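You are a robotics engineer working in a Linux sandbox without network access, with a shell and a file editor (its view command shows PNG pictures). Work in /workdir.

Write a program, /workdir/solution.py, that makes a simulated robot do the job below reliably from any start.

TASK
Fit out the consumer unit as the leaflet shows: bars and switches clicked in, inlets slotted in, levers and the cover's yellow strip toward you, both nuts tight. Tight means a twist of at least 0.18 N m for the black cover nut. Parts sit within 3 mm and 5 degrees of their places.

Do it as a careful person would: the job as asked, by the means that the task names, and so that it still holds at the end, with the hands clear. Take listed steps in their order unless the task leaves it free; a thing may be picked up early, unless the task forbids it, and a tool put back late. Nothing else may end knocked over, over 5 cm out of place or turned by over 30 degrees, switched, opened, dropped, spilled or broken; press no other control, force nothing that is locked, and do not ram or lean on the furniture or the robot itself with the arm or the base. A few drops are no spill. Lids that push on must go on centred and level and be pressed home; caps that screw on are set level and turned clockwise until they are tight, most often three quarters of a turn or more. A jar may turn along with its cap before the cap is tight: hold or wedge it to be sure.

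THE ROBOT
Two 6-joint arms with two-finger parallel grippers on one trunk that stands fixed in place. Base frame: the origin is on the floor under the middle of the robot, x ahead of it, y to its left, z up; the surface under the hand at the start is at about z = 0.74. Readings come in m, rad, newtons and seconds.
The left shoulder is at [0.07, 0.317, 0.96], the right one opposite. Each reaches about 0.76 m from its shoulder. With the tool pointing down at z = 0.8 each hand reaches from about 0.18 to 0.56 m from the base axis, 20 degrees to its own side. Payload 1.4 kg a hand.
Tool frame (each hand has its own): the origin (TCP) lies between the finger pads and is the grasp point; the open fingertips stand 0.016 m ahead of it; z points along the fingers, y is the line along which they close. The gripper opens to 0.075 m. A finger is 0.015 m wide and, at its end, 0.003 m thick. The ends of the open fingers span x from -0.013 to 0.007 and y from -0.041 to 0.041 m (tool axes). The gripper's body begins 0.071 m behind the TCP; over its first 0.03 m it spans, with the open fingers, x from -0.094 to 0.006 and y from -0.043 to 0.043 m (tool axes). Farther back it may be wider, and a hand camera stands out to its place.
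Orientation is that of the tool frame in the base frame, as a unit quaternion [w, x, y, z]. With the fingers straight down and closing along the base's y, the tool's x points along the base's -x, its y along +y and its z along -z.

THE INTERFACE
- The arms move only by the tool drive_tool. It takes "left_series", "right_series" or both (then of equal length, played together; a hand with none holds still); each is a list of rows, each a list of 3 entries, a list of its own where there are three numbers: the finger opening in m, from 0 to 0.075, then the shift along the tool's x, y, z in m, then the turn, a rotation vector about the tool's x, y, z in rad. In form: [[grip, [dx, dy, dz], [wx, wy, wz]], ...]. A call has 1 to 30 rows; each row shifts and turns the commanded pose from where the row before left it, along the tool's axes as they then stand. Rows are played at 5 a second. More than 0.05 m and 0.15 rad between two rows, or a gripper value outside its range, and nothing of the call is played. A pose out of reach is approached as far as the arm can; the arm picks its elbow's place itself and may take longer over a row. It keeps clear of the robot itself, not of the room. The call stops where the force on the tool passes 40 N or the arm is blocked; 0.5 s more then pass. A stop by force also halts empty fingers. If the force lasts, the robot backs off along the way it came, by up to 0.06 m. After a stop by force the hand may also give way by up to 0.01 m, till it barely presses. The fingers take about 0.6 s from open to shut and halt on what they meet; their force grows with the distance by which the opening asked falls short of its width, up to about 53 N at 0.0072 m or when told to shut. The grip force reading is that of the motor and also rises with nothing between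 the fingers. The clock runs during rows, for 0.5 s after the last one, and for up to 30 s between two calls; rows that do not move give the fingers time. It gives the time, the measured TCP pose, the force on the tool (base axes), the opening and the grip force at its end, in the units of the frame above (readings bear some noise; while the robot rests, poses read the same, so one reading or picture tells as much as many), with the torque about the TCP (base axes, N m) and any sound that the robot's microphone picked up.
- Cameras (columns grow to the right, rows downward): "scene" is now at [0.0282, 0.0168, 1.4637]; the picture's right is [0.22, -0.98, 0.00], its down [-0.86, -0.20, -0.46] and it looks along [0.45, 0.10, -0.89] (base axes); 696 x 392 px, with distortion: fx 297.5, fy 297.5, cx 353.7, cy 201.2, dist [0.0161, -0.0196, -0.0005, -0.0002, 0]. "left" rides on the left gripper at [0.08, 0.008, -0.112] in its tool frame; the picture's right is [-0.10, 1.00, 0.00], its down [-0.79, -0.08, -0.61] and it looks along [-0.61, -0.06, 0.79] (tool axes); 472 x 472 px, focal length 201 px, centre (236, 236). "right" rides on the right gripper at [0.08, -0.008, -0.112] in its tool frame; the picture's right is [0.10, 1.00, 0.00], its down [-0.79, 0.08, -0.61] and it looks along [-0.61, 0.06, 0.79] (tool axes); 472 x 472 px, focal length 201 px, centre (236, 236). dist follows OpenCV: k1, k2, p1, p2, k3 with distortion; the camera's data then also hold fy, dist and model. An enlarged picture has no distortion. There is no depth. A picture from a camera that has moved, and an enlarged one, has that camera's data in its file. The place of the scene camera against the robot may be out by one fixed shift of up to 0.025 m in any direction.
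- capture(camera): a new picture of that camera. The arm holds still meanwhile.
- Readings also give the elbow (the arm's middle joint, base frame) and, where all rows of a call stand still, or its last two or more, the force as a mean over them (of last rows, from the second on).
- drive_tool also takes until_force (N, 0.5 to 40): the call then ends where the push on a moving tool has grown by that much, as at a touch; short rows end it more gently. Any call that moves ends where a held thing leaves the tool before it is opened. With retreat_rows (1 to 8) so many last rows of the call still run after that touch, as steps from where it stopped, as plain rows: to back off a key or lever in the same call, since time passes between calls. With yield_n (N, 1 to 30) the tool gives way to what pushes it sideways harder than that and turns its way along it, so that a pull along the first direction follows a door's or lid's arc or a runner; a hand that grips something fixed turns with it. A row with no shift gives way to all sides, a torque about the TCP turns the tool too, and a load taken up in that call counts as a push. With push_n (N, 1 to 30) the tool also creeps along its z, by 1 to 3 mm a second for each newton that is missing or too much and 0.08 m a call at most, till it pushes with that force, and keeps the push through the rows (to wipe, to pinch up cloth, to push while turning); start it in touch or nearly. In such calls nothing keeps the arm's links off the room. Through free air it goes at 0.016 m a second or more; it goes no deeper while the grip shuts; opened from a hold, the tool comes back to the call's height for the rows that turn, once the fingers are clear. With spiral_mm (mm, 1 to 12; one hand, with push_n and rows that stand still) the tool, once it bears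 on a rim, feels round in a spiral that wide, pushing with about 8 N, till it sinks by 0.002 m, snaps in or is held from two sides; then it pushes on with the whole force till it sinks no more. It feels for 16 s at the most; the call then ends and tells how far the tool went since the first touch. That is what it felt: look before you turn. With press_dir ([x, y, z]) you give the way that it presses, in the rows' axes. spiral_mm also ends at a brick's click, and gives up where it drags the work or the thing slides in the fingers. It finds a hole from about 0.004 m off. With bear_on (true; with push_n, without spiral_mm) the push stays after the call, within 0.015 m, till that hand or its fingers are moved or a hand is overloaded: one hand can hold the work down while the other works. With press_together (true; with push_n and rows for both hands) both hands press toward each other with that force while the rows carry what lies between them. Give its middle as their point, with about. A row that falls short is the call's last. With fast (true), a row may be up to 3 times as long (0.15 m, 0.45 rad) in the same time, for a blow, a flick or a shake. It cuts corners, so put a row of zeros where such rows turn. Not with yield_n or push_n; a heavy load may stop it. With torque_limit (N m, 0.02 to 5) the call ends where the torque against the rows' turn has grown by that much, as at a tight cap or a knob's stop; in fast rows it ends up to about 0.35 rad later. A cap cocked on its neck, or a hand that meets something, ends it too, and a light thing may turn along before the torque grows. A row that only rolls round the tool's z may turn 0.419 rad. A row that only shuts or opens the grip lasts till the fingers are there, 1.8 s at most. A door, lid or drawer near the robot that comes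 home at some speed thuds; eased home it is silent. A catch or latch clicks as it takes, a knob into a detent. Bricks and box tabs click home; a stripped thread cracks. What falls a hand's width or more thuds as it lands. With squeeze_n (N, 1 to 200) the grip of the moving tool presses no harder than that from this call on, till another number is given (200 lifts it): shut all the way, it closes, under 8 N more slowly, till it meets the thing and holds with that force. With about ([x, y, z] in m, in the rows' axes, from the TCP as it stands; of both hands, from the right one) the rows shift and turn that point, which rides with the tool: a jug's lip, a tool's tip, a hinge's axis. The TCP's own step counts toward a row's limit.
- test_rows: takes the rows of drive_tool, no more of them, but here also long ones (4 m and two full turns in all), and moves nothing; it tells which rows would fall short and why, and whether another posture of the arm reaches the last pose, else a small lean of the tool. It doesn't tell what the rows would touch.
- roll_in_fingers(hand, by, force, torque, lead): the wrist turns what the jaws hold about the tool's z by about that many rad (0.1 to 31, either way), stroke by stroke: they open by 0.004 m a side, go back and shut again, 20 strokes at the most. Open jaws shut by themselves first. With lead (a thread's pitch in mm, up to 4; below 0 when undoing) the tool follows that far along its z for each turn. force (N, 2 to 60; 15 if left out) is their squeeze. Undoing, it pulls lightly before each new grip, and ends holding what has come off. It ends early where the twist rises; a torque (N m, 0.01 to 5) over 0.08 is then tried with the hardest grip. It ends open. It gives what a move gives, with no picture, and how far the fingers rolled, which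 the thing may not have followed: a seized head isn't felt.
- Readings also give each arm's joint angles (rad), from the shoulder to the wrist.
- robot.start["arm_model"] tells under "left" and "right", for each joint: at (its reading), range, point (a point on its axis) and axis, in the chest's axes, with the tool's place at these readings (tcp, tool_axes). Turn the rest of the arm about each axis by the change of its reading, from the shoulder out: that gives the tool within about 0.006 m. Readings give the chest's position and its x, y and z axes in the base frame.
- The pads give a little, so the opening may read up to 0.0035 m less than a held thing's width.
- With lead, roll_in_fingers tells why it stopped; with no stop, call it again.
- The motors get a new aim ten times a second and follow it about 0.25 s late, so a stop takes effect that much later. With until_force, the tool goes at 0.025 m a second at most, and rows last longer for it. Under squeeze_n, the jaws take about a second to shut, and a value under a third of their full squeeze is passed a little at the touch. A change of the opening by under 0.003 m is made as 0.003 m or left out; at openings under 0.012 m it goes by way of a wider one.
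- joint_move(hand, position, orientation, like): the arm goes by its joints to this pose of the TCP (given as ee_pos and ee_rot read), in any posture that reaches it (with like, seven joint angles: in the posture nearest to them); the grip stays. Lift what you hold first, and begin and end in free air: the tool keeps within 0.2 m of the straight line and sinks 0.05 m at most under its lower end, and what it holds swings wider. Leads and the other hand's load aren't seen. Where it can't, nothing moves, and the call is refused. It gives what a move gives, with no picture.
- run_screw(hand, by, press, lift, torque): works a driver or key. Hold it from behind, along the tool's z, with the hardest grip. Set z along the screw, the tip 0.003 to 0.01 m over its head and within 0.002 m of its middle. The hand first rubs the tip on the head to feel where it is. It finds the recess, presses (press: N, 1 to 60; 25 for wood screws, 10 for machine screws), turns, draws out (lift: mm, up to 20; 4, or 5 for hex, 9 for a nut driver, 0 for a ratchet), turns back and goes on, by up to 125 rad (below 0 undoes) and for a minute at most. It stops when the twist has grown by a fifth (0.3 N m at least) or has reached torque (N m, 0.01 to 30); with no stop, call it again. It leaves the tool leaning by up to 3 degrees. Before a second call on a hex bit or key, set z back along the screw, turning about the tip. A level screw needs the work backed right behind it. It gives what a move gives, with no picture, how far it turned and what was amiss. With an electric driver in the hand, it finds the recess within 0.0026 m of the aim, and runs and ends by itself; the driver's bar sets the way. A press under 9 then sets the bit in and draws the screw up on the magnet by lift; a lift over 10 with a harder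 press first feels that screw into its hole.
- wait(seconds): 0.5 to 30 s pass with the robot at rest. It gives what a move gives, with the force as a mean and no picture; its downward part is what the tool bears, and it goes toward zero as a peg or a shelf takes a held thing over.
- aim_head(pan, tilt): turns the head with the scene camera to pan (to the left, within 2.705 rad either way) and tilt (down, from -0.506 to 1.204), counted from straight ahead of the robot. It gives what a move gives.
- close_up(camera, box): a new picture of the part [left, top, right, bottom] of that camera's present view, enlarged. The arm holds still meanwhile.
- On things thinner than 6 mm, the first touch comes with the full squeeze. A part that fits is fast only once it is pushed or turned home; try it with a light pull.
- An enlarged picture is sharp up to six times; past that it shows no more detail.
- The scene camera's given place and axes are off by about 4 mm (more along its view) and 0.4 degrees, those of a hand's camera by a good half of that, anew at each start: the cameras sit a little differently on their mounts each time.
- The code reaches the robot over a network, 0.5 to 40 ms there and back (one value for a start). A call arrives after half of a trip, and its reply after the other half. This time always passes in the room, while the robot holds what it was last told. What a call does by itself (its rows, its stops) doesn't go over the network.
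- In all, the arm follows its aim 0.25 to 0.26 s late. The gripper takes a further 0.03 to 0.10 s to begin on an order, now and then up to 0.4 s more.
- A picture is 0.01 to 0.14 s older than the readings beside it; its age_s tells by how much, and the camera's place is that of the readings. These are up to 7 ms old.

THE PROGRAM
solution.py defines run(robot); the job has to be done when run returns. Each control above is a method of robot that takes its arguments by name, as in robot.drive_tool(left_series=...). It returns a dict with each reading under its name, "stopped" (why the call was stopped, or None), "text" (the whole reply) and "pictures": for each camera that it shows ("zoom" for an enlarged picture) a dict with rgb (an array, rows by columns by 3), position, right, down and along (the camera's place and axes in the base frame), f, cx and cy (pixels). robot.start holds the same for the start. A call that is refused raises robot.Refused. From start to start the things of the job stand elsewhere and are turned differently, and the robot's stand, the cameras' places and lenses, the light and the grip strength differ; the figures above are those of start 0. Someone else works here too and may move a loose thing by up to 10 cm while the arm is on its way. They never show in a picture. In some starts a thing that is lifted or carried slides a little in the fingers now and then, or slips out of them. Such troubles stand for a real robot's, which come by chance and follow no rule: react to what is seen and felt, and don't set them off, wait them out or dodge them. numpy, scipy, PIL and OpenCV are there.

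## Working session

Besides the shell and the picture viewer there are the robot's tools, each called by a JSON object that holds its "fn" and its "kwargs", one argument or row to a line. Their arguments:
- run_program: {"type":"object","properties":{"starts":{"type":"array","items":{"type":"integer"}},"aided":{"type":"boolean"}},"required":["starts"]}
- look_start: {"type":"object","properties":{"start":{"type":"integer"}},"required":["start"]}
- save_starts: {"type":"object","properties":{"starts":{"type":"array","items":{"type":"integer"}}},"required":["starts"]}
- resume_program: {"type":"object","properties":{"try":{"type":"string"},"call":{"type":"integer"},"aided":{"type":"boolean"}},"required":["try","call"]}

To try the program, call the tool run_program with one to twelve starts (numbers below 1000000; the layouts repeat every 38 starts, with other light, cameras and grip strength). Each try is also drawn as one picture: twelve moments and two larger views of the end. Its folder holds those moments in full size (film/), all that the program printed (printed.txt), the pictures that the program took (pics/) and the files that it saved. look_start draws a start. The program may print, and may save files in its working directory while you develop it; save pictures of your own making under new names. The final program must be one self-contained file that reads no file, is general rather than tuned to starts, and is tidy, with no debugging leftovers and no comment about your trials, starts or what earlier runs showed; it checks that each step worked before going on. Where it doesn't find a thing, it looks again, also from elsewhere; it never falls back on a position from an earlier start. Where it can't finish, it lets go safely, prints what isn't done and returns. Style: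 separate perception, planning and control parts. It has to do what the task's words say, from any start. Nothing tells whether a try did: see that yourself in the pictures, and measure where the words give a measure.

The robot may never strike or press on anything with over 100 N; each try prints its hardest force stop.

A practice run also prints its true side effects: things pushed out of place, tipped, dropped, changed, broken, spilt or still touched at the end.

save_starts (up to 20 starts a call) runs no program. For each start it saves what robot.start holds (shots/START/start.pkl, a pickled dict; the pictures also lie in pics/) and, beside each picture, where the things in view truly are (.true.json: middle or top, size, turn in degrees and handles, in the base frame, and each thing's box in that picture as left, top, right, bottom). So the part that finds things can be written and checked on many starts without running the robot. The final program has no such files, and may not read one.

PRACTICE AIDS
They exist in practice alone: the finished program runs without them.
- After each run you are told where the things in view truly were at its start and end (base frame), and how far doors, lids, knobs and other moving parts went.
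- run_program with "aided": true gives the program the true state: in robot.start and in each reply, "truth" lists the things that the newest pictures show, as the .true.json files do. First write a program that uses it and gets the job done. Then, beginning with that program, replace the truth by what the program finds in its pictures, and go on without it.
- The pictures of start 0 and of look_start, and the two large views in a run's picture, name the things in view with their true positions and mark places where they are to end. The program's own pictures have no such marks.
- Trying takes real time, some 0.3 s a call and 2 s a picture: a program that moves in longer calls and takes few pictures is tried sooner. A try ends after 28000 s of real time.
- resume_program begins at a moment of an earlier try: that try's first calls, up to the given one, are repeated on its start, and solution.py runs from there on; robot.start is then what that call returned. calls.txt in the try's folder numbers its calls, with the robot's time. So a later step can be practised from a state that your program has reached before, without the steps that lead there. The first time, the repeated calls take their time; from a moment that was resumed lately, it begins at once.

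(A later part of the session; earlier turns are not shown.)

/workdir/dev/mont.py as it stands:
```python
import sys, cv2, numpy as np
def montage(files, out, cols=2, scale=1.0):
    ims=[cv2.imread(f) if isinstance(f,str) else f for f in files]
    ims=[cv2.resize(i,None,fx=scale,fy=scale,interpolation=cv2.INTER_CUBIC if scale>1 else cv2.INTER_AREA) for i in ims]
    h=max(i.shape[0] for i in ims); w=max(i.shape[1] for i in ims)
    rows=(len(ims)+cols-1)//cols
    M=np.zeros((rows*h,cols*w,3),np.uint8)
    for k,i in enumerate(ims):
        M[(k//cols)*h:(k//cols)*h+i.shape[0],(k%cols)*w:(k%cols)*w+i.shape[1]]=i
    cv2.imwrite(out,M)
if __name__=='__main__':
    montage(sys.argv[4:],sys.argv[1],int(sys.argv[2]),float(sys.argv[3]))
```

```bash
cd /workdir; ls -la . dev dev/src data runs | head -100; wc -l dev/src/*.py dev/*.py
```

```text
.:
total 48
drwxr-xr-x  8 agent agent 4096 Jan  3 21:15 .
drwxr-xr-x 22 root  root  4096 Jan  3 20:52 ..
drwxr-xr-x  2 agent agent 4096 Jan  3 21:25 data
drwxr-xr-x  3 agent agent 4096 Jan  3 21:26 dev
drwxr-xr-x  2 agent agent 4096 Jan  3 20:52 pics
drwxr-xr-x 11 agent agent 4096 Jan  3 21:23 runs
drwxr-xr-x 42 agent agent 4096 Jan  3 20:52 shots
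-rw-r--r--  1 agent agent 8487 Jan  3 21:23 solution.py
drwxr-xr-x  3 agent agent 4096 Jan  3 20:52 start0

data:
total 93452
drwxr-xr-x 2 agent agent     4096 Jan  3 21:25 .
drwxr-xr-x 8 agent agent     4096 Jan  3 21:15 ..
-rw-r--r-- 1 agent agent 32422085 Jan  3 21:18 close_38.pkl
-rw-r--r-- 1 agent agent 22201973 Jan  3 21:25 ctl_0.pkl
-rw-r--r-- 1 agent agent 23856517 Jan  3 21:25 ctl_76.pkl
-rw-r--r-- 1 agent agent    72950 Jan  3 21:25 ctlfit_0.pkl
-rw-r--r-- 1 agent agent    72950 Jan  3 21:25 ctlfit_76.pkl
-rw-r--r-- 1 agent agent  3455855 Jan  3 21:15 grip1.pkl
-rw-r--r-- 1 agent agent  4083528 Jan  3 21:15 scene_0.pkl
-rw-r--r-- 1 agent agent  4501286 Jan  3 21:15 scene_1.pkl
-rw-r--r-- 1 agent agent  5008670 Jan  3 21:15 scene_2.pkl

dev:
total 84
drwxr-xr-x 3 agent agent 4096 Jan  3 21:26 .
drwxr-xr-x 8 agent agent 4096 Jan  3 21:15 ..
-rw-r--r-- 1 agent agent 1245 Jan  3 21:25 an4.py
-rw-r--r-- 1 agent agent 2556 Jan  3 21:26 an5.py
-rw-r--r-- 1 agent agent 1362 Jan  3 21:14 exp1.py
-rw-r--r-- 1 agent agent 1491 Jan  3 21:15 exp2.py
-rw-r--r-- 1 agent agent 2468 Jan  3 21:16 exp3.py
-rw-r--r-- 1 agent agent 1624 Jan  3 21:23 exp4.py
-rw-r--r-- 1 agent agent  799 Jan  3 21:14 explib.py
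-rw-r--r-- 1 agent agent 2889 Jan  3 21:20 fitmodel.py
-rw-r--r-- 1 agent agent 1083 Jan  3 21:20 fm1.py
-rw-r--r-- 1 agent agent 3637 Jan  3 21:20 fm2.py
-rw-r--r-- 1 agent agent 1770 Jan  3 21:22 fm3.py
-rw-r--r-- 1 agent agent 1615 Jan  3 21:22 fm4.py
-rw-r--r-- 1 agent agent  638 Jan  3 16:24 mont.py
-rw-r--r-- 1 agent agent 2426 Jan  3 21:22 par.json
-rw-r--r-- 1 agent agent 4948 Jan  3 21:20 pmodels.py
drwxr-xr-x 2 agent agent 4096 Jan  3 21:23 src
-rw-r--r-- 1 agent agent  256 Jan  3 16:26 truth.py
-rw-r--r-- 1 agent agent 2989 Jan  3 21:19 util.py

dev/src:
total 44
drwxr-xr-x 2 agent agent  4096 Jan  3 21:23 .
drwxr-xr-x 3 agent agent  4096 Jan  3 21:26 ..
-rw-r--r-- 1 agent agent  6064 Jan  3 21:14 a_geom.py
-rw-r--r-- 1 agent agent  4402 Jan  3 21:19 b_shapes.py
-rw-r--r-- 1 agent agent  4625 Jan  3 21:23 c_models.py
-rw-r--r-- 1 agent agent 12189 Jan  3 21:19 d_vision.py

runs:
total 44
drwxr-xr-x 11 agent agent 4096 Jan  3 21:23 .
drwxr-xr-x  8 agent agent 4096 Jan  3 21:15 ..
drwxr-xr-x  3 agent agent 4096 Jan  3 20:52 002_start1
drwxr-xr-x  2 agent agent 4096 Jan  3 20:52 004_start0
drwxr-xr-x  4 agent agent 4096 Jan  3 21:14 005_start0
drwxr-xr-x  4 agent agent 4096 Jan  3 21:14 005_start1
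drwxr-xr-x  4 agent agent 4096 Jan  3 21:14 005_start2
drwxr-xr-x  4 agent agent 4096 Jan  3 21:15 006_start21
drwxr-xr-x  4 agent agent 4096 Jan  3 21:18 007_start38
drwxr-xr-x  4 agent agent 4096 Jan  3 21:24 008_start0
drwxr-xr-x  4 agent agent 4096 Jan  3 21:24 008_start76
# NOTES (dev only)
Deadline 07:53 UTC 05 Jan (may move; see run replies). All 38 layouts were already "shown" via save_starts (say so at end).
Leaflet order: 2) bars L->R green, blue, blue (front holders, screws up) 3) 4 inlets (back slots) 4) red main (slots1-2)+RCD (3-4)
5) 3 breakers 6) RCD 7) 3 breakers 8) cover (yellow strip toward robot) 9) 2 nuts on posts. Levers toward robot.
Truth lists only 16 things (no nuts, no base, only one of the 2 blue bars). shots/N = saved starts 0..39; dev/truth.py; dev/mont.py (montage).
Bars nearly always lie on side; wide switches mostly on side; breakers upright yaw -137..-47; inlets upright any yaw; cover any yaw, right side.
Parts lie up to 0.76 m from the left shoulder (top-down reach ~0.55) -> tilted grasps needed. Table z=0.74, always wood.
  149 dev/src/a_geom.py
   93 dev/src/b_shapes.py
   93 dev/src/c_models.py
  233 dev/src/d_vision.py
   19 dev/an4.py
   33 dev/an5.py
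   30 dev/exp1.py
   28 dev/exp2.py
   36 dev/exp3.py
   27 dev/exp4.py
   20 dev/explib.py
   51 dev/fitmodel.py
   15 dev/fm1.py
   38 dev/fm2.py
   21 dev/fm3.py
   26 dev/fm4.py
   12 dev/mont.py
   61 dev/pmodels.py
    7 dev/truth.py
   47 dev/util.py
 1039 total
```

```bash
cd /workdir; cat dev/src/a_geom.py dev/src/b_shapes.py dev/src/c_models.py
```

```text
"""Fits out a consumer unit with two arms: bars, inlets, switches, cover and nuts.

The file has five parts: geometry, models of the things, perception, planning, control.
Poses are 4 x 4 matrices; lengths are in metres unless a model table says millimetres.
"""
import itertools

import cv2
import numpy as np
from scipy.spatial.transform import Rotation

# ======================================================================================
# Geometry and arm kinematics
# ======================================================================================

DEG = np.pi / 180
MM = 1e-3
EX, EY, EZ = np.eye(3)
HANDS = ("left", "right")
TABLE_Z = 0.74


def unit(v):
    v = np.asarray(v, float)
    return v / np.maximum(np.linalg.norm(v, axis=-1, keepdims=True), 1e-12)


def rot(vector):
    return Rotation.from_rotvec(np.array(vector, float)).as_matrix()


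def rotvec(matrix):
    return Rotation.from_matrix(matrix[..., :3, :3]).as_rotvec()


def pose(position=(0, 0, 0), rotation=np.eye(3)):
    position, rotation = np.asarray(position, float), np.asarray(rotation, float)
    T = np.zeros(np.broadcast_shapes(position.shape[:-1], rotation.shape[:-2]) + (4, 4))
    T[..., :3, :3], T[..., :3, 3], T[..., 3, 3] = rotation, position, 1
    return T


def inv(T):
    R = np.swapaxes(T[..., :3, :3], -1, -2)
    return pose(-(R @ T[..., :3, 3:])[..., 0], R)


def apply(T, points):
    return np.asarray(points, float) @ T[:3, :3].T + T[:3, 3]


def shifted(T, shift):
    """T moved by a vector that is given in the outer frame."""
    return pose(shift) @ T


def turned(T, vector, about=None):
    """T turned by a rotation vector about a point, both given in the outer frame."""
    about = T[:3, 3] if about is None else np.asarray(about, float)
    R = rot(vector)
    return pose(about - R @ about, R) @ T


def between(A, B, fractions):
    """Poses on the straight way from A to B."""
    s = np.asarray(fractions, float)[..., None]
    turn = rotvec(B[:3, :3] @ A[:3, :3].T)
    return pose(A[:3, 3] + s * (B[:3, 3] - A[:3, 3]), rot(s * turn) @ A[:3, :3])


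def gap(A, B):
    """Distance and angle between two poses."""
    return (float(np.linalg.norm(A[:3, 3] - B[:3, 3])),
            float(np.linalg.norm(rotvec(A[:3, :3] @ B[:3, :3].T))))


def wrap(angle):
    return (angle + np.pi) % (2 * np.pi) - np.pi


class Kinematics:
    """Closed-form kinematics of one arm, for whole arrays of poses or joint angles at once.

    The six angles are: swing, shoulder, elbow, wrist pitch, wrist yaw, roll. With all of them
    at zero the upper arm is upright, and forearm and tool point ahead.
    """
    SHOULDER_OUT, UPPER, FORE, FORE_UP, WRIST = 0.02, 0.264, 0.245, 0.06, 0.074
    WRIST_IN_TOOL = np.array([-0.044, 0.0, -0.1663])
    TOOL_AT_ZERO = np.array([[0.0, 0, 1], [0, 1, 0], [-1, 0, 0]])
    JOINTS = [0, 1, 3, 4, 5, 6]
    READING_AT_ZERO = np.array([0, 0, np.pi / 2, 0, np.pi / 2, 0])

    def __init__(self, hand, arm_model, chest):
        self.sign = np.array([-1, 1, 1, 1, 1, -1] if hand == "left" else [1, 1, 1, 1, -1, 1])
        points = np.array(arm_model["point"]) + chest
        self.root = np.array([points[0, 0], points[0, 1], points[1, 2]])
        ends = self.from_reading(np.array(arm_model["range"]).T)
        self.low, self.high = ends.min(0), ends.max(0)

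    def from_reading(self, reading):
        return (np.asarray(reading)[..., self.JOINTS] - self.READING_AT_ZERO) * self.sign

    def chain(self, q):
        """Points on the six joints, their axes, and the tool's pose."""
        q = np.asarray(q, float)
        axes_at_zero = (EZ, EY, EY, EY, EZ, EX)
        links = (self.SHOULDER_OUT * EX, self.UPPER * EZ, self.FORE * EX + self.FORE_UP * EZ,
                 self.WRIST * EX, 0 * EX, -self.TOOL_AT_ZERO @ self.WRIST_IN_TOOL)
        R = np.broadcast_to(np.eye(3), q.shape[:-1] + (3, 3))
        p = np.broadcast_to(self.root, q.shape[:-1] + (3,))
        points, axes = [], []
        for j in range(6):
            points.append(p)
            axes.append(R @ axes_at_zero[j])
            R = R @ rot(q[..., j, None].reshape(-1, 1) * axes_at_zero[j]).reshape(R.shape)
            p = p + R @ links[j]
        return np.stack(points, -2), np.stack(axes, -2), pose(p, R @ self.TOOL_AT_ZERO)

    def forward(self, q):
        return self.chain(q)[2]

    def jacobian(self, q):
        """Shift and turn of the tool for a unit turn of each joint."""
        points, axes, T = self.chain(q)
        return np.vstack([np.cross(axes, T[:3, 3] - points).T, axes.T])

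    def inverse(self, T):
        """Joint angles for tool poses, and how far (rad) they keep from the nearest limit."""
        R = T[..., :3, :3]
        wrist = T[..., :3, 3] + R @ self.WRIST_IN_TOOL - self.root
        swing = np.arctan2(wrist[..., 1], wrist[..., 0])
        zero = np.zeros_like(swing)
        out = np.stack([np.cos(swing), np.sin(swing), zero], -1)
        side = np.stack([-np.sin(swing), np.cos(swing), zero], -1)
        z = R[..., 2]
        pitch = np.arctan2(-z[..., 2], (z * out).sum(-1))
        yaw = np.arcsin(np.clip((z * side).sum(-1), -1, 1))
        down = -(out * np.sin(pitch)[..., None] + EZ * np.cos(pitch)[..., None])
        roll = np.arctan2(-(R[..., 1] * down).sum(-1), (R[..., 0] * down).sum(-1))
        r = np.hypot(wrist[..., 0], wrist[..., 1]) - self.SHOULDER_OUT - self.WRIST * np.cos(pitch)
        h = wrist[..., 2] + self.WRIST * np.sin(pitch)
        fore = np.hypot(self.FORE, self.FORE_UP)
        cosine = (r * r + h * h - self.UPPER ** 2 - fore ** 2) / (2 * self.UPPER * fore)
        bend = np.arccos(np.clip(cosine, -1, 1))
        shoulder = np.arctan2(r, h) - np.arctan2(fore * np.sin(bend), self.UPPER + fore * np.cos(bend))
        elbow = bend - np.pi / 2 + np.arctan2(self.FORE_UP, self.FORE)
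        q = np.stack([swing, shoulder, elbow, wrap(pitch - shoulder - elbow), yaw, roll], -1)
        room = np.minimum(np.minimum(q - self.low, self.high - q).min(-1), bend / 2)
        return q, np.where(np.abs(cosine) <= 1, room, np.minimum(room, 1 - np.abs(cosine)))


# ======================================================================================
# Models: every thing is a union of coloured convex solids
# ======================================================================================

WOOD, WHITE, GREY, SLATE = (140, 96, 60), (215, 210, 202), (160, 160, 156), (72, 72, 73)
BLACK, STEEL, BRASS, YELLOW = (45, 44, 44), (135, 130, 120), (150, 108, 30), (215, 175, 50)
BLUE, GREEN, RED, SOOT = (52, 100, 175), (50, 135, 55), (190, 45, 40), (12, 12, 12)


class Solid:
    """A convex solid through rings of points (mm), which run anticlockwise, lowest first."""

    def __init__(self, rings, colour, smooth=False, sharp=True):
        self.rings = np.array(rings, float)
        self.colour, self.smooth = colour, smooth
        self.sharp = sharp  # whether its edges are exact and steady enough to be fitted

    def moved(self, shift=(0, 0, 0), turn=(0, 0, 0)):
        return Solid(self.rings @ rot(turn).T + shift, self.colour, self.smooth, self.sharp)

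    def faces_and_edges(self):
        """Planes (normal, offset), and edges (two ends, two face normals, smooth or not)."""
        V = self.rings * MM
        ahead = np.roll(V, -1, 1)
        sides = unit(np.cross(ahead[1:] - V[:-1], V[1:] - ahead[:-1]))
        caps = unit(np.cross(V, ahead).sum(1))[[0, -1]] * [[-1], [1]]
        normals = np.vstack([caps, sides.reshape(-1, 3)])
        planes = np.column_stack([normals, (V.reshape(-1, 3) @ normals.T).max(0)])
        count = V.shape[1]
        layers = np.concatenate([np.tile(caps[0], (1, count, 1)), sides, np.tile(caps[1], (1, count, 1))])
        around = np.stack([V, ahead, layers[:-1], layers[1:]], 2).reshape(-1, 4, 3)
        upward = np.stack([V[:-1], V[1:], sides, np.roll(sides, 1, 1)], 2).reshape(-1, 4, 3)
        smooth = np.r_[np.zeros(len(around), bool), np.full(len(upward), self.smooth)]
        return planes, np.concatenate([around, upward]), smooth


def rect(x, y, z):
    """A level rectangle; x and y are half sizes or (from, to) pairs."""
    (x0, x1), (y0, y1) = (sorted(v) if np.ndim(v) else (-v, v) for v in (x, y))
    return [(x0, y0, z), (x1, y0, z), (x1, y1, z), (x0, y1, z)]


def box(x, y, z, colour, sharp=True):
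    return Solid([rect(x, y, z[0]), rect(x, y, z[1])], colour, sharp=sharp)


def cylinder(x, y, radius, z, colour, sharp=True, sides=14):
    angles = np.arange(sides) * 2 * np.pi / sides
    radius = radius * (1 + np.pi ** 2 / (3 * sides ** 2))
    rings = [[(x + radius * np.cos(a), y + radius * np.sin(a), h) for a in angles] for h in z]
    return Solid(rings, colour, smooth=True, sharp=sharp)


class Shape:
    """Solids packed into arrays, with points sampled along their edges."""
    PLANES, CORNERS = 16, 28

    def __init__(self, solids, spacing=1.5 * MM):
        self.solids = solids
        self.colour = np.array([s.colour for s in solids], float)
        self.sharp = np.array([s.sharp for s in solids])
        self.corners = np.array([np.resize(s.rings * MM, (self.CORNERS, 3)) for s in solids])
        planes, edges, smooth = zip(*(s.faces_and_edges() for s in solids))
        self.planes = np.array([np.resize(p, (self.PLANES, 4)) for p in planes])
        owner = np.repeat(np.arange(len(solids)), [len(e) for e in edges])
        self.edges = np.concatenate(edges)
        lengths = np.linalg.norm(self.edges[:, 1] - self.edges[:, 0], axis=1)
        counts = np.round(lengths / spacing + 0.2).astype(int) * self.sharp[owner]
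        order = np.random.default_rng(0).permutation(counts.sum())
        self.edge = np.repeat(np.arange(len(counts)), counts)[order]
        self.fraction = np.concatenate([(np.arange(n) + 0.5) / n for n in counts])[order]
        ends = self.edges[self.edge]
        self.points = ends[:, 0] + self.fraction[:, None] * (ends[:, 1] - ends[:, 0])
        self.directions = unit(ends[:, 1] - ends[:, 0])
        self.normals = ends[:, 2:]
        self.smooth = np.concatenate(smooth)[self.edge]
        self.owner = owner[self.edge]
        self.low, self.high = self.corners.min((0, 1)), self.corners.max((0, 1))
        self.middle = (self.low + self.high) / 2
        self.radius = np.linalg.norm(self.high - self.low) / 2


class Body:
    """A shape at a pose."""

    def __init__(self, shape, T):
        self.shape, self.T = shape, T

    @property
    def middle(self):
        return apply(self.T, self.shape.middle)


SIDES = (-1, 1)
UPRIGHT_DISC = (np.pi / 2, 0, 0)

# Places in the unit's frame (mm): x runs along the rail to the right, y away from the robot.
FLOOR, RIM, POST_X, POST_TOP, STUD_TOP = 3, 21, 138, 52, 68.5
RAIL_SEAT, PITCH, COVER_TOP = 5, 18.2, 33
BAR_X, BAR_Y = (-80, 0, 80), -66
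INLET_X, INLET_Y = (-84, -28, 28, 84), 80.1


def switch_shape(modules, colour):
    """A rail switch standing on its feet, with the lever toward -y."""
    w = 9 * modules - 0.15
    solids = [box(w, 41, (5.6, 44), WHITE), box(w, 22.1, (44, 66), WHITE),
              box(w - 2.1, (-16.7, -10.4), (66, 73), colour), box(w - 2, (-18, 0), (66, 66.4), colour)]
    for s in SIDES:
        foot = (17.8 * s, 41 * s)
        solids.append(Solid([rect(w - 1.5, (20.1 * s, 40 * s), 0), rect(w, foot, 2.5), rect(w, foot, 5.6)], WHITE))
        for x in 18 * (np.arange(modules) - (modules - 1) / 2):
            solids.append(cylinder(x, 32 * s, 3.8, (44, 44.2), STEEL, sharp=False, sides=8))
            solids.append(box((x - 3.9, x + 3.9), (41 * s, 41.2 * s), (20, 30), BLACK))
    if colour == BLUE:
        solids.append(box((4.2, 12.9), (7.2, 16), (66, 67.6), YELLOW))
    return Shape(solids)


def bar_shape(colour):
    solids = [Solid([rect(29, 5.5, 0), rect(30, 6.5, 1), rect(30, 6.5, 16)], colour), box(28, 3.75, (16, 24), BRASS)]
    for x in 9 * (np.arange(6) - 2.5):
        solids.append(cylinder(x, 0, 2.6, (24, 26), STEEL, sharp=False, sides=8))
        solids.append(cylinder(x, 20, 1.95, (-3.85, 3.85), BLACK, sides=8).moved(turn=UPRIGHT_DISC))
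    return Shape(solids, 1.2 * MM)


def inlet_shape():
    return Shape([box(17.3, 6.9, (0, 36), SLATE), box(22, 2, (0, 35), SLATE),
                  cylinder(0, 18, 11.5, (-7.4, 7.4), (190, 180, 170)).moved(turn=UPRIGHT_DISC)], 1.2 * MM)


def nut_shape():
    return Shape([cylinder(0, 0, 12.2, (12, 26), BLACK), cylinder(0, 0, 8.5, (0, 2), BLACK),
                  cylinder(0, 0, 6, (2, 12), BLACK), cylinder(0, 0, 2.75, (26, 26.05), SOOT, sides=8)], MM)


def cover_shape():
    """The cover with its window and the collar round it; the yellow strip lies toward -y."""
    plate, collar = (COVER_TOP - 2.5, COVER_TOP), (COVER_TOP, 46)
    solids = [box(111, (-60, -38), (COVER_TOP, COVER_TOP + 0.2), YELLOW)]
    for s in SIDES:
        solids += [box(155, (23.5 * s, 95 * s), plate, WHITE), box((111 * s, 155 * s), 23.5, plate, WHITE),
                   box(155, (92 * s, 95 * s), (0, plate[0]), WHITE), box((152 * s, 155 * s), 92, (0, plate[0]), WHITE),
                   box(113.9, (23.5 * s, 26.4 * s), collar, WHITE), box((111 * s, 113.9 * s), 23.5, collar, WHITE),
                   cylinder(POST_X * s, 0, 3.3, (COVER_TOP, COVER_TOP + 0.05), BLACK, sharp=False, sides=8)]
    return Shape(solids, 2.5 * MM)


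def pocket(x, y, half_x, half_y, cheek, top, wall, lead):
    """Two U-shaped guides with a lead-in, which take a part by its ends."""
    levels = ((0, FLOOR), (0, top - lead), (lead, top))
    solids = []
    for s in SIDES:
        end = x + s * (half_x + wall)
        across = (y - half_y - wall, y + half_y + wall)
        solids.append(Solid([rect((x + s * (half_x + d), end), across, z) for d, z in levels], GREY))
        for r in SIDES:
            rings = [rect((x + s * cheek, end), (y + r * (half_y + d), y + r * (half_y + wall)), z) for d, z in levels]
            solids.append(Solid(rings, GREY))
    return solids


def unit_shape():
    solids = [box(155, 95, (0, FLOOR), GREY), box(155, (-95, -92.1), (FLOOR, RIM), GREY),
              box(121, 17.5, (FLOOR, 10.5), STEEL, sharp=False)]
    for s in SIDES:
        stop = [rect((x * s, 118 * s), 22, z) for x, z in ((109.5, FLOOR), (109.5, 25), (112.5, 29.2))]
        solids += [box((152.1 * s, 155 * s), 92.1, (FLOOR, RIM), GREY), Solid(stop, SLATE),
                   box((112 * s, 155 * s), (92.1, 95), (FLOOR, RIM), GREY),
                   box((155 * s, 177 * s), 11.9, (0, FLOOR), GREY),
                   cylinder(POST_X * s, 0, 7, (FLOOR, POST_TOP), GREY),
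                   cylinder(POST_X * s, 0, 2.5, (POST_TOP, STUD_TOP), STEEL, sharp=False, sides=8)]
    for x in BAR_X:
        solids += pocket(x, BAR_Y, 30.3, 6.8, 24.4, 9, 2.7, 2.3)
    for x in INLET_X:
        solids += pocket(x, INLET_Y, 22.3, 2.3, 18.3, 27.2, 3.1, 1.8)
    return Shape(solids, 2.5 * MM)


SHAPES = {"breaker": switch_shape(1, BLACK), "main switch": switch_shape(2, RED),
          "leakage switch": switch_shape(2, BLUE), "earth bar": bar_shape(GREEN),
          "neutral bar": bar_shape(BLUE), "inlet": inlet_shape(), "nut": nut_shape(),
          "cover": cover_shape(), "unit": unit_shape()}
```

```bash
cd /workdir; cat dev/src/d_vision.py dev/explib.py dev/util.py dev/exp1.py
```

```text
# ======================================================================================
# Perception: fitting the models' edges to pictures
# ======================================================================================

# Brightness and two colour differences, from relative changes of red, green and blue.
CONTRAST = np.array([[0.33, 0.34, 0.33], [1.6, -1.6, 0], [0, 1.4, -1.4]])


class Picture:
    """A picture without distortion; T is the camera's pose (x right, y down, z along)."""

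    def __init__(self, data, T=None):
        self.rgb = data["rgb"]
        self.f = float(data["f"])
        self.centre = np.array([data["cx"], data["cy"]]) - 0.5
        self.size = np.array(self.rgb.shape[1::-1])
        self.T = camera_pose(data) if T is None else T

    def pixels(self, local):
        return local[..., :2] / np.maximum(local[..., 2:], 1e-3) * self.f + self.centre

    def project(self, points):
        return self.pixels(apply(inv(self.T), points))

    def rays(self, pixels):
        flat = (np.asarray(pixels, float) - self.centre) / self.f
        return np.concatenate([flat, np.ones_like(flat[..., :1])], -1)

    def on_level(self, pixels, z):
        rays = self.rays(pixels) @ self.T[:3, :3].T
        return self.T[:3, 3] + rays * ((z - self.T[2, 3]) / rays[..., 2:])

    def holds(self, pixels, border=0):
        return ((pixels >= border) & (pixels <= self.size - 1 - border)).all(-1)


def camera_pose(data):
    axes = np.column_stack([data["right"], data["down"], data["along"]])
    return pose(data["position"], Rotation.from_matrix(axes).as_matrix())


def sample(image, pixels):
    """The image read at an array (rows, columns, 2) of places."""
    places = np.ascontiguousarray(pixels, np.float32)
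    return cv2.remap(image, places, None, cv2.INTER_LINEAR, borderMode=cv2.BORDER_REPLICATE)


class Scenery:
    """The solids of some bodies as one camera sees them, ready for ray casting."""

    def __init__(self, picture, bodies):
        self.picture = picture
        planes, corners = [], []
        for body in bodies:
            T = inv(picture.T) @ body.T
            normals = body.shape.planes[..., :3] @ T[:3, :3].T
            planes.append(np.dstack([normals, body.shape.planes[..., 3] + normals @ T[:3, 3]]))
            corners.append(apply(T, body.shape.corners))
        counts = [len(p) for p in planes]
        self.first = np.cumsum([0] + counts)
        self.body = np.r_[np.repeat(np.arange(len(bodies)), counts), -1]
        self.colour = np.vstack([b.shape.colour for b in bodies] + [WOOD])
        self.sharp = np.concatenate([b.shape.sharp for b in bodies] + [[True]])
        self.planes = np.concatenate(planes).astype(np.float32)
        corners = np.concatenate(corners)
        pixels = picture.pixels(corners)
        self.low, self.high = pixels.min(1), pixels.max(1)
        self.in_view = np.flatnonzero((corners[..., 2].max(1) > 0) & (self.high > 0).all(1)
                                      & (self.low < picture.size).all(1))

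    def cast(self, pixels):
        """For each pixel: the solid seen there (-1 for the table), its depth, its shaded colour."""
        low, high = self.low[self.in_view], self.high[self.in_view]
        u, v = pixels[:, :1], pixels[:, 1:]
        ray, near = np.nonzero((u >= low[:, 0]) & (u <= high[:, 0]) & (v >= low[:, 1]) & (v <= high[:, 1]))
        near = self.in_view[near]
        planes = self.planes[near]
        slope = (planes[..., :3] @ self.picture.rays(pixels).astype(np.float32)[ray, :, None])[..., 0]
        reach = planes[..., 3] / np.where(np.abs(slope) < 1e-9, 1e-9, slope)
        entries = np.where(slope < 0, reach, -np.inf)
        face, entry = entries.argmax(1), entries.max(1)
        hits = np.flatnonzero((entry > 0) & (entry <= np.where(slope >= 0, reach, np.inf).min(1)))
        hits = hits[np.argsort(-entry[hits])]
        solid, depth, upward = np.full(len(pixels), -1), np.full(len(pixels), np.inf), np.ones(len(pixels))
        solid[ray[hits]], depth[ray[hits]] = near[hits], entry[hits]
        upward[ray[hits]] = planes[hits, face[hits], :3] @ self.picture.T[2, :3]
        return solid, depth, self.colour[solid] * (0.66 + 0.34 * upward)[:, None]


class Outline:
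    """Points on the visible edges of some bodies, with the change of colour due across each."""
    STEP = 1.6  # pixels to either side at which the colours are compared

    def __init__(self, picture, bodies, others=(), most=250):
        self.picture, self.bodies = picture, bodies
        scenery = Scenery(picture, list(bodies) + list(others))
        chosen = [self._facing(body, most) for body in bodies]
        self.body = np.repeat(np.arange(len(bodies)), [len(c) for c in chosen])
        self.index = np.concatenate(chosen)
        self.points = np.concatenate([b.shape.points[c] for b, c in zip(bodies, chosen)])
        self.directions = np.concatenate([b.shape.directions[c] for b, c in zip(bodies, chosen)])
        own = np.concatenate([b.shape.owner[c] for b, c in zip(bodies, chosen)]) + scenery.first[self.body]
        self.update()
        sides = np.concatenate([self.pixels - self.STEP * self.across, self.pixels + self.STEP * self.across])
        solid, depth, colour = (a.reshape((2, -1) + a.shape[1:]) for a in scenery.cast(sides))
        hidden = (solid != own) & (depth < self.local[:, 2] * (1 - 6 / picture.f) - 0.5 * MM)
        self.change = np.log((colour[1] + 12) / (colour[0] + 12)) @ CONTRAST.T
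        self.keep((solid == own).any(0) & ~hidden.any(0) & scenery.sharp[solid].all(0)
                  & (np.linalg.norm(self.change, axis=1) > 0.15))

    def _facing(self, body, most):
        shape, T = body.shape, inv(self.picture.T) @ body.T
        inside = np.flatnonzero(self.picture.holds(self.picture.pixels(apply(T, shape.points)), 3))
        toward = inv(T)[:3, 3] - shape.points[inside]
        front = (shape.normals[inside] * toward[:, None]).sum(-1) > 0
        seen = np.where(shape.smooth[inside], front[:, 0] != front[:, 1], front.any(1))
        return inside[seen][:most * (4 if shape.radius > 0.1 else 1)]

    def keep(self, mask):
        for name in ("body", "index", "points", "directions", "change"):
            setattr(self, name, getattr(self, name)[mask])
        self.update()

    def update(self):
        """Follows the present poses of the bodies and of the camera."""
        T = np.array([inv(self.picture.T) @ b.T for b in self.bodies])[self.body]
        self.local = (T[:, :3, :3] @ self.points[..., None])[..., 0] + T[:, :3, 3]
        along = (T[:, :3, :3] @ self.directions[..., None])[..., 0]
        self.pixels = self.picture.pixels(self.local)
        flat = unit(along[:, :2] * self.local[:, 2:] - self.local[:, :2] * along[:, 2:])
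        self.across = flat[:, ::-1] * [1, -1]

    def leverage(self):
        """The points, and how many pixels each moves across its edge for a shift in space."""
        depth = np.maximum(self.local[:, 2:], 1e-3)
        toward = -(self.across * self.local[:, :2]).sum(1, keepdims=True) / depth
        rate = np.hstack([self.across, toward]) * self.picture.f / depth
        return apply(self.picture.T, self.local), rate @ self.picture.T[:3, :3].T

    def search(self, image, reach):
        """How far across each edge the picture shows it, and how clearly (0 to 1)."""
        if not len(self.pixels):
            return np.zeros(0), np.zeros(0)
        steps = np.arange(-reach - 2, reach + 3.0)
        line = self.pixels[:, None] + steps[:, None] * self.across[:, None]
        along = (self.across[:, ::-1] * [1, -1])[:, None]
        profile = sum(sample(image, line + k * along) for k in (-1.5, 0, 1.5)) / 3
        weights = (unit(self.change) @ CONTRAST) / (profile.mean(1) + 12)
        value = (profile * weights[:, None]).sum(-1)
        response = value[:, 2:] - value[:, :-2]
        left, middle, right = response[:, :-2], response[:, 1:-1], response[:, 2:]
        due = 0.03 + 0.2 * np.linalg.norm(self.change, axis=1, keepdims=True)
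        clear = np.where((middle >= left) & (middle > right), np.tanh(np.maximum(middle, 0) / due) ** 2, 0)
        best = (clear * np.exp(-0.5 * (steps[2:-2] / reach) ** 2)).argmax(1)
        rows = np.arange(len(best))
        a, b, c = left[rows, best], middle[rows, best], right[rows, best]
        fine = np.clip(0.5 * (c - a) / np.maximum(2 * b - a - c, 1e-6), -0.5, 0.5)
        return steps[2:-2][best] + fine, clear[rows, best]


class Freedom:
    """A rigid motion that some bodies or cameras may share, with its spread beforehand."""

    def __init__(self, members, pivot, shift, turn, axes=np.eye(3)):
        self.members, self.pivot = list(members), np.array(pivot, float)
        spread = np.r_[np.broadcast_to(shift, 3), np.broadcast_to(turn, 3)]
        self.basis = (np.kron(np.eye(2), axes) * spread)[:, spread > 0]
        self.used = np.zeros(self.basis.shape[1])
        self.motion = np.eye(4)

    def move(self, amount):
        self.used = self.used + amount
        twist = self.basis @ amount
        step = shifted(turned(np.eye(4), twist[3:], self.pivot), twist[:3])
        self.pivot, self.motion = self.pivot + twist[:3], step @ self.motion
        for member in self.members:
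            member.T = step @ member.T

    def share(self, outline):
        """For each point: 1 if it moves against the camera, -1 if the camera does, else 0."""
        moves = np.array([body in self.members for body in outline.bodies], float)
        return moves[outline.body] - (outline.picture in self.members)


def sliding(body, shift, turn):
    """The freedom of a thing that rests on a level surface."""
    return Freedom([body], body.middle, (shift, shift, 0), (0, 0, turn))


class Fit:
    """Moves bodies and cameras, within their freedoms, until the edges lie on the pictures'."""
    WEIGHT = 0.25  # neighbouring points on an edge do not tell independent things

    def __init__(self, pictures, bodies, freedoms, others=(), reaches=(10, 5, 3), most=250):
        self.bodies, self.freedoms = list(bodies), freedoms
        images = [p.rgb.astype(np.float32) for p in pictures]
        for reach in reaches:
            self.outlines = [Outline(p, self.bodies, others, most) for p in pictures]
            for _ in range(2):
                self._step(images, reach)
        found = [o.search(image, 3) for o, image in zip(self.outlines, images)]
        offset, clear = (np.concatenate(column) for column in zip(*found))
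        self.body = np.concatenate([o.body for o in self.outlines])
        self.agreement = np.minimum(clear / 0.5, 1) * np.exp(-0.5 * (offset / 1.5) ** 2)

    def _step(self, images, reach):
        rows, offsets, weights = [], [], []
        for outline, image in zip(self.outlines, images):
            offset, clear = outline.search(image, reach)
            points, rate = outline.leverage()
            rows.append(np.hstack([np.hstack([rate, np.cross(points - f.pivot, rate)]) @ f.basis
                                   * f.share(outline)[:, None] for f in self.freedoms]))
            offsets.append(offset)
            weights.append(clear)
        J, offset, weight = np.vstack(rows), np.concatenate(offsets), np.concatenate(weights)
        used = np.concatenate([f.used for f in self.freedoms])
        amount = np.zeros(len(used))
        for scale in np.geomspace(0.7 * reach, max(0.6, 0.15 * reach), 5):
            w = self.WEIGHT * weight / (1 + ((offset - J @ amount) / scale) ** 2) ** 2 / scale ** 2
            self.information = (J.T * w) @ J + np.eye(len(used))
            amount = np.linalg.solve(self.information, (J.T * w) @ offset - used)
        cuts = np.cumsum([len(f.used) for f in self.freedoms])[:-1]
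        for freedom, part in zip(self.freedoms, np.split(amount, cuts)):
            freedom.move(part)
        for outline in self.outlines:
            outline.update()

    def support(self, *bodies):
        """The share of these bodies' visible edge points that the pictures confirm, and their count."""
        mine = np.isin(self.body, [self.bodies.index(b) for b in bodies or self.bodies])
        return float(self.agreement[mine].sum() / (mine.sum() + 3)), int(mine.sum())

import time, pickle
def read_pose(r,h):
    w,x,y,z=r[h+'_ee_rot']
    return pose(r[h+'_ee_pos'],Rotation.from_quat([x,y,z,w]).as_matrix())
def quat(T):
    x,y,z,w=Rotation.from_matrix(T[:3,:3]).as_quat(); return [float(w),float(x),float(y),float(z)]
DOWN=np.diag([-1.,1,-1])
def jm(robot,h,T):
    return robot.joint_move(hand=h,position=[float(v) for v in T[:3,3]],orientation=quat(T))
def kins(robot):
    return {h:Kinematics(h,robot.start['arm_model'][h],np.array(robot.start['chest position'])) for h in HANDS}
def park_pose(K,h):
    s=1 if h=='left' else -1
    return K[h].forward([s*115*DEG,0.05,0.2,1.3,0,0])
def savepics(name,L):
    out=[]
    for tag,p in L:
        p=dict(p); p['png']=cv2.imencode('.png',p.pop('rgb'))[1]; out.append((tag,p))
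    pickle.dump(out,open(name,'wb'))
import pickle, cv2, numpy as np, sys
sys.path.insert(0,'/workdir/dev')
from mont import montage
np.set_printoptions(precision=4,suppress=True,linewidth=160)
def load(f):
    L=pickle.load(open(f,'rb'))
    for t,p in L: p['rgb']=cv2.imdecode(p.pop('png'),1)
    return L
def bgr(p): return np.ascontiguousarray(p['rgb'][:,:,::-1])
def proj(p,P):
    R=np.array([p['right'],p['down'],p['along']]); c=(np.asarray(P)-p['position'])@R.T
    return c[...,:2]/c[...,2:]*p['f']+[p['cx'],p['cy']]
def rectify(p,O,U,V,ur,vr,s=5,step=10,off=0.5):
    us=np.arange(ur[0],ur[1],1/s); vs=np.arange(vr[1],vr[0],-1/s)
    P=np.array(O)+us[None,:,None]*1e-3*np.array(U)+vs[:,None,None]*1e-3*np.array(V)
    uv=(proj(p,P)-off).astype(np.float32); im=cv2.remap(bgr(p),uv[...,0],uv[...,1],cv2.INTER_CUBIC)
    im=(255*(im/255.)**0.7).astype(np.uint8); o=im.copy()
    for u in range(int(np.ceil(ur[0]/step))*step,ur[1],step):
        x=int((u-ur[0])*s); cv2.line(o,(x,0),(x,o.shape[0]),(0,255,255) if u else (0,0,255),1)
    for v in range(int(np.ceil(vr[0]/step))*step,vr[1],step):
        y=int((vr[1]-v)*s); cv2.line(o,(0,y),(o.shape[1],y),(0,255,255) if v else (0,0,255),1)
    o=cv2.addWeighted(o,0.35,im,0.65,0)
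    for u in range(int(np.ceil(ur[0]/step))*step,ur[1],step*(1 if s*step>35 else 2)): cv2.putText(o,str(u),(int((u-ur[0])*s),12),0,0.4,(255,255,255),1)
    for v in range(int(np.ceil(vr[0]/step))*step,vr[1],step): cv2.putText(o,str(v),(0,int((vr[1]-v)*s)),0,0.4,(255,255,255),1)
    return o
def src(*names):
    import glob
    return ''.join(open(f).read() for f in sorted(glob.glob('/workdir/dev/src/*.py')) if not names or f.split('/')[-1][0] in names[0])
def draw(pic,outline=None,s=2,crop=None,gamma=0.8):
    im=cv2.resize(np.ascontiguousarray(pic.rgb[:,:,::-1]),None,fx=s,fy=s,interpolation=cv2.INTER_CUBIC)
    im=(255*(im/255.)**gamma).astype(np.uint8)
    if outline is not None and len(outline.pixels):
        off,cl=outline.search(pic.rgb.astype(np.float32),3)
        for (u,v),o,c in zip(outline.pixels,off,cl):
            col=(0,255,0) if abs(o)<1.2 and c>0.3 else ((0,255,255) if c>0.3 else (0,0,255))
            cv2.circle(im,(int(((u+.5)*s-.5)*16),int(((v+.5)*s-.5)*16)),12 if s<2 else 18,col,-1,cv2.LINE_AA,4)
    if crop is not None: im=im[max(0,int(crop[1]*s)):int(crop[3]*s),max(0,int(crop[0]*s)):int(crop[2]*s)]
    return im
def mosaic(tiles,f=None):
    f=f or np.mean([p['f'] for p in tiles])
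    lo=np.min([[-p['cx']/p['f'],-p['cy']/p['f']] for p in tiles],0); hi=np.max([[(p['rgb'].shape[1]-p['cx'])/p['f'],(p['rgb'].shape[0]-p['cy'])/p['f']] for p in tiles],0)
    W,H=((hi-lo)*f).astype(int); c=-lo*f; M=np.zeros((H,W,3),np.uint8)
    for p in tiles:
        k=f/p['f']; A=np.array([[k,0,c[0]-.5-k*(p['cx']-.5)],[0,k,c[1]-.5-k*(p['cy']-.5)]])
        pad=cv2.copyMakeBorder(p['rgb'],2,2,2,2,cv2.BORDER_REPLICATE); A[:,2]-=2*k
        cv2.warpAffine(pad,A,(W,H),M,cv2.INTER_LINEAR,cv2.BORDER_TRANSPARENT)
    return dict(tiles[0],rgb=M,f=f,cx=c[0],cy=c[1])

def run(robot):
    K=kins(robot)
    t=time.time()
    for h in HANDS:
        r=jm(robot,h,park_pose(K,h))
    r=robot.aim_head(pan=0,tilt=1.05)
    print('t',time.time()-t, list(r.get('pictures',{}).keys()))
    L=[]
    p=robot.capture(camera='scene')['pictures']['scene']; L.append(('scene',p))
    print('t',time.time()-t)
    R=np.array([p['right'],p['down'],p['along']])
    P=np.array([[x,y,z] for x in (0.13,0.88) for y in (-0.68,0.72) for z in (0.74,0.81)])
    c=(P-p['position'])@R.T; uv=c[:,:2]/c[:,2:]*p['f']+[p['cx'],p['cy']]
    lo=np.maximum(uv.min(0),0); hi=np.minimum(uv.max(0),[696,392]); print(lo,hi)
    xs=np.linspace(lo[0],hi[0],5); ys=np.linspace(lo[1],hi[1],4)
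    for j in range(3):
        for i in range(4):
            z=robot.close_up(camera='scene',box=[int(xs[i]),int(ys[j]),int(xs[i+1]),int(ys[j+1])])
            L.append(('tile',z['pictures']['zoom']))
    print(z['text'],'t',time.time()-t)
    savepics('scene.pkl',L)
    import os; print(os.getcwd(), os.cpu_count())
    t=time.time(); a=np.random.rand(1000,1000); [a@a for _ in range(5)]; print('mm',time.time()-t)
    t=time.time(); s=0
    for i in range(3000000): s+=i
    print('py',time.time()-t)
    t=time.time()
    r=robot.drive_tool(left_series=[[0.05,[0,0,0.001],[0,0,0]]])
    print('drive',time.time()-t,r['text'],list(r.keys()),list(r['pictures'].keys()))
```

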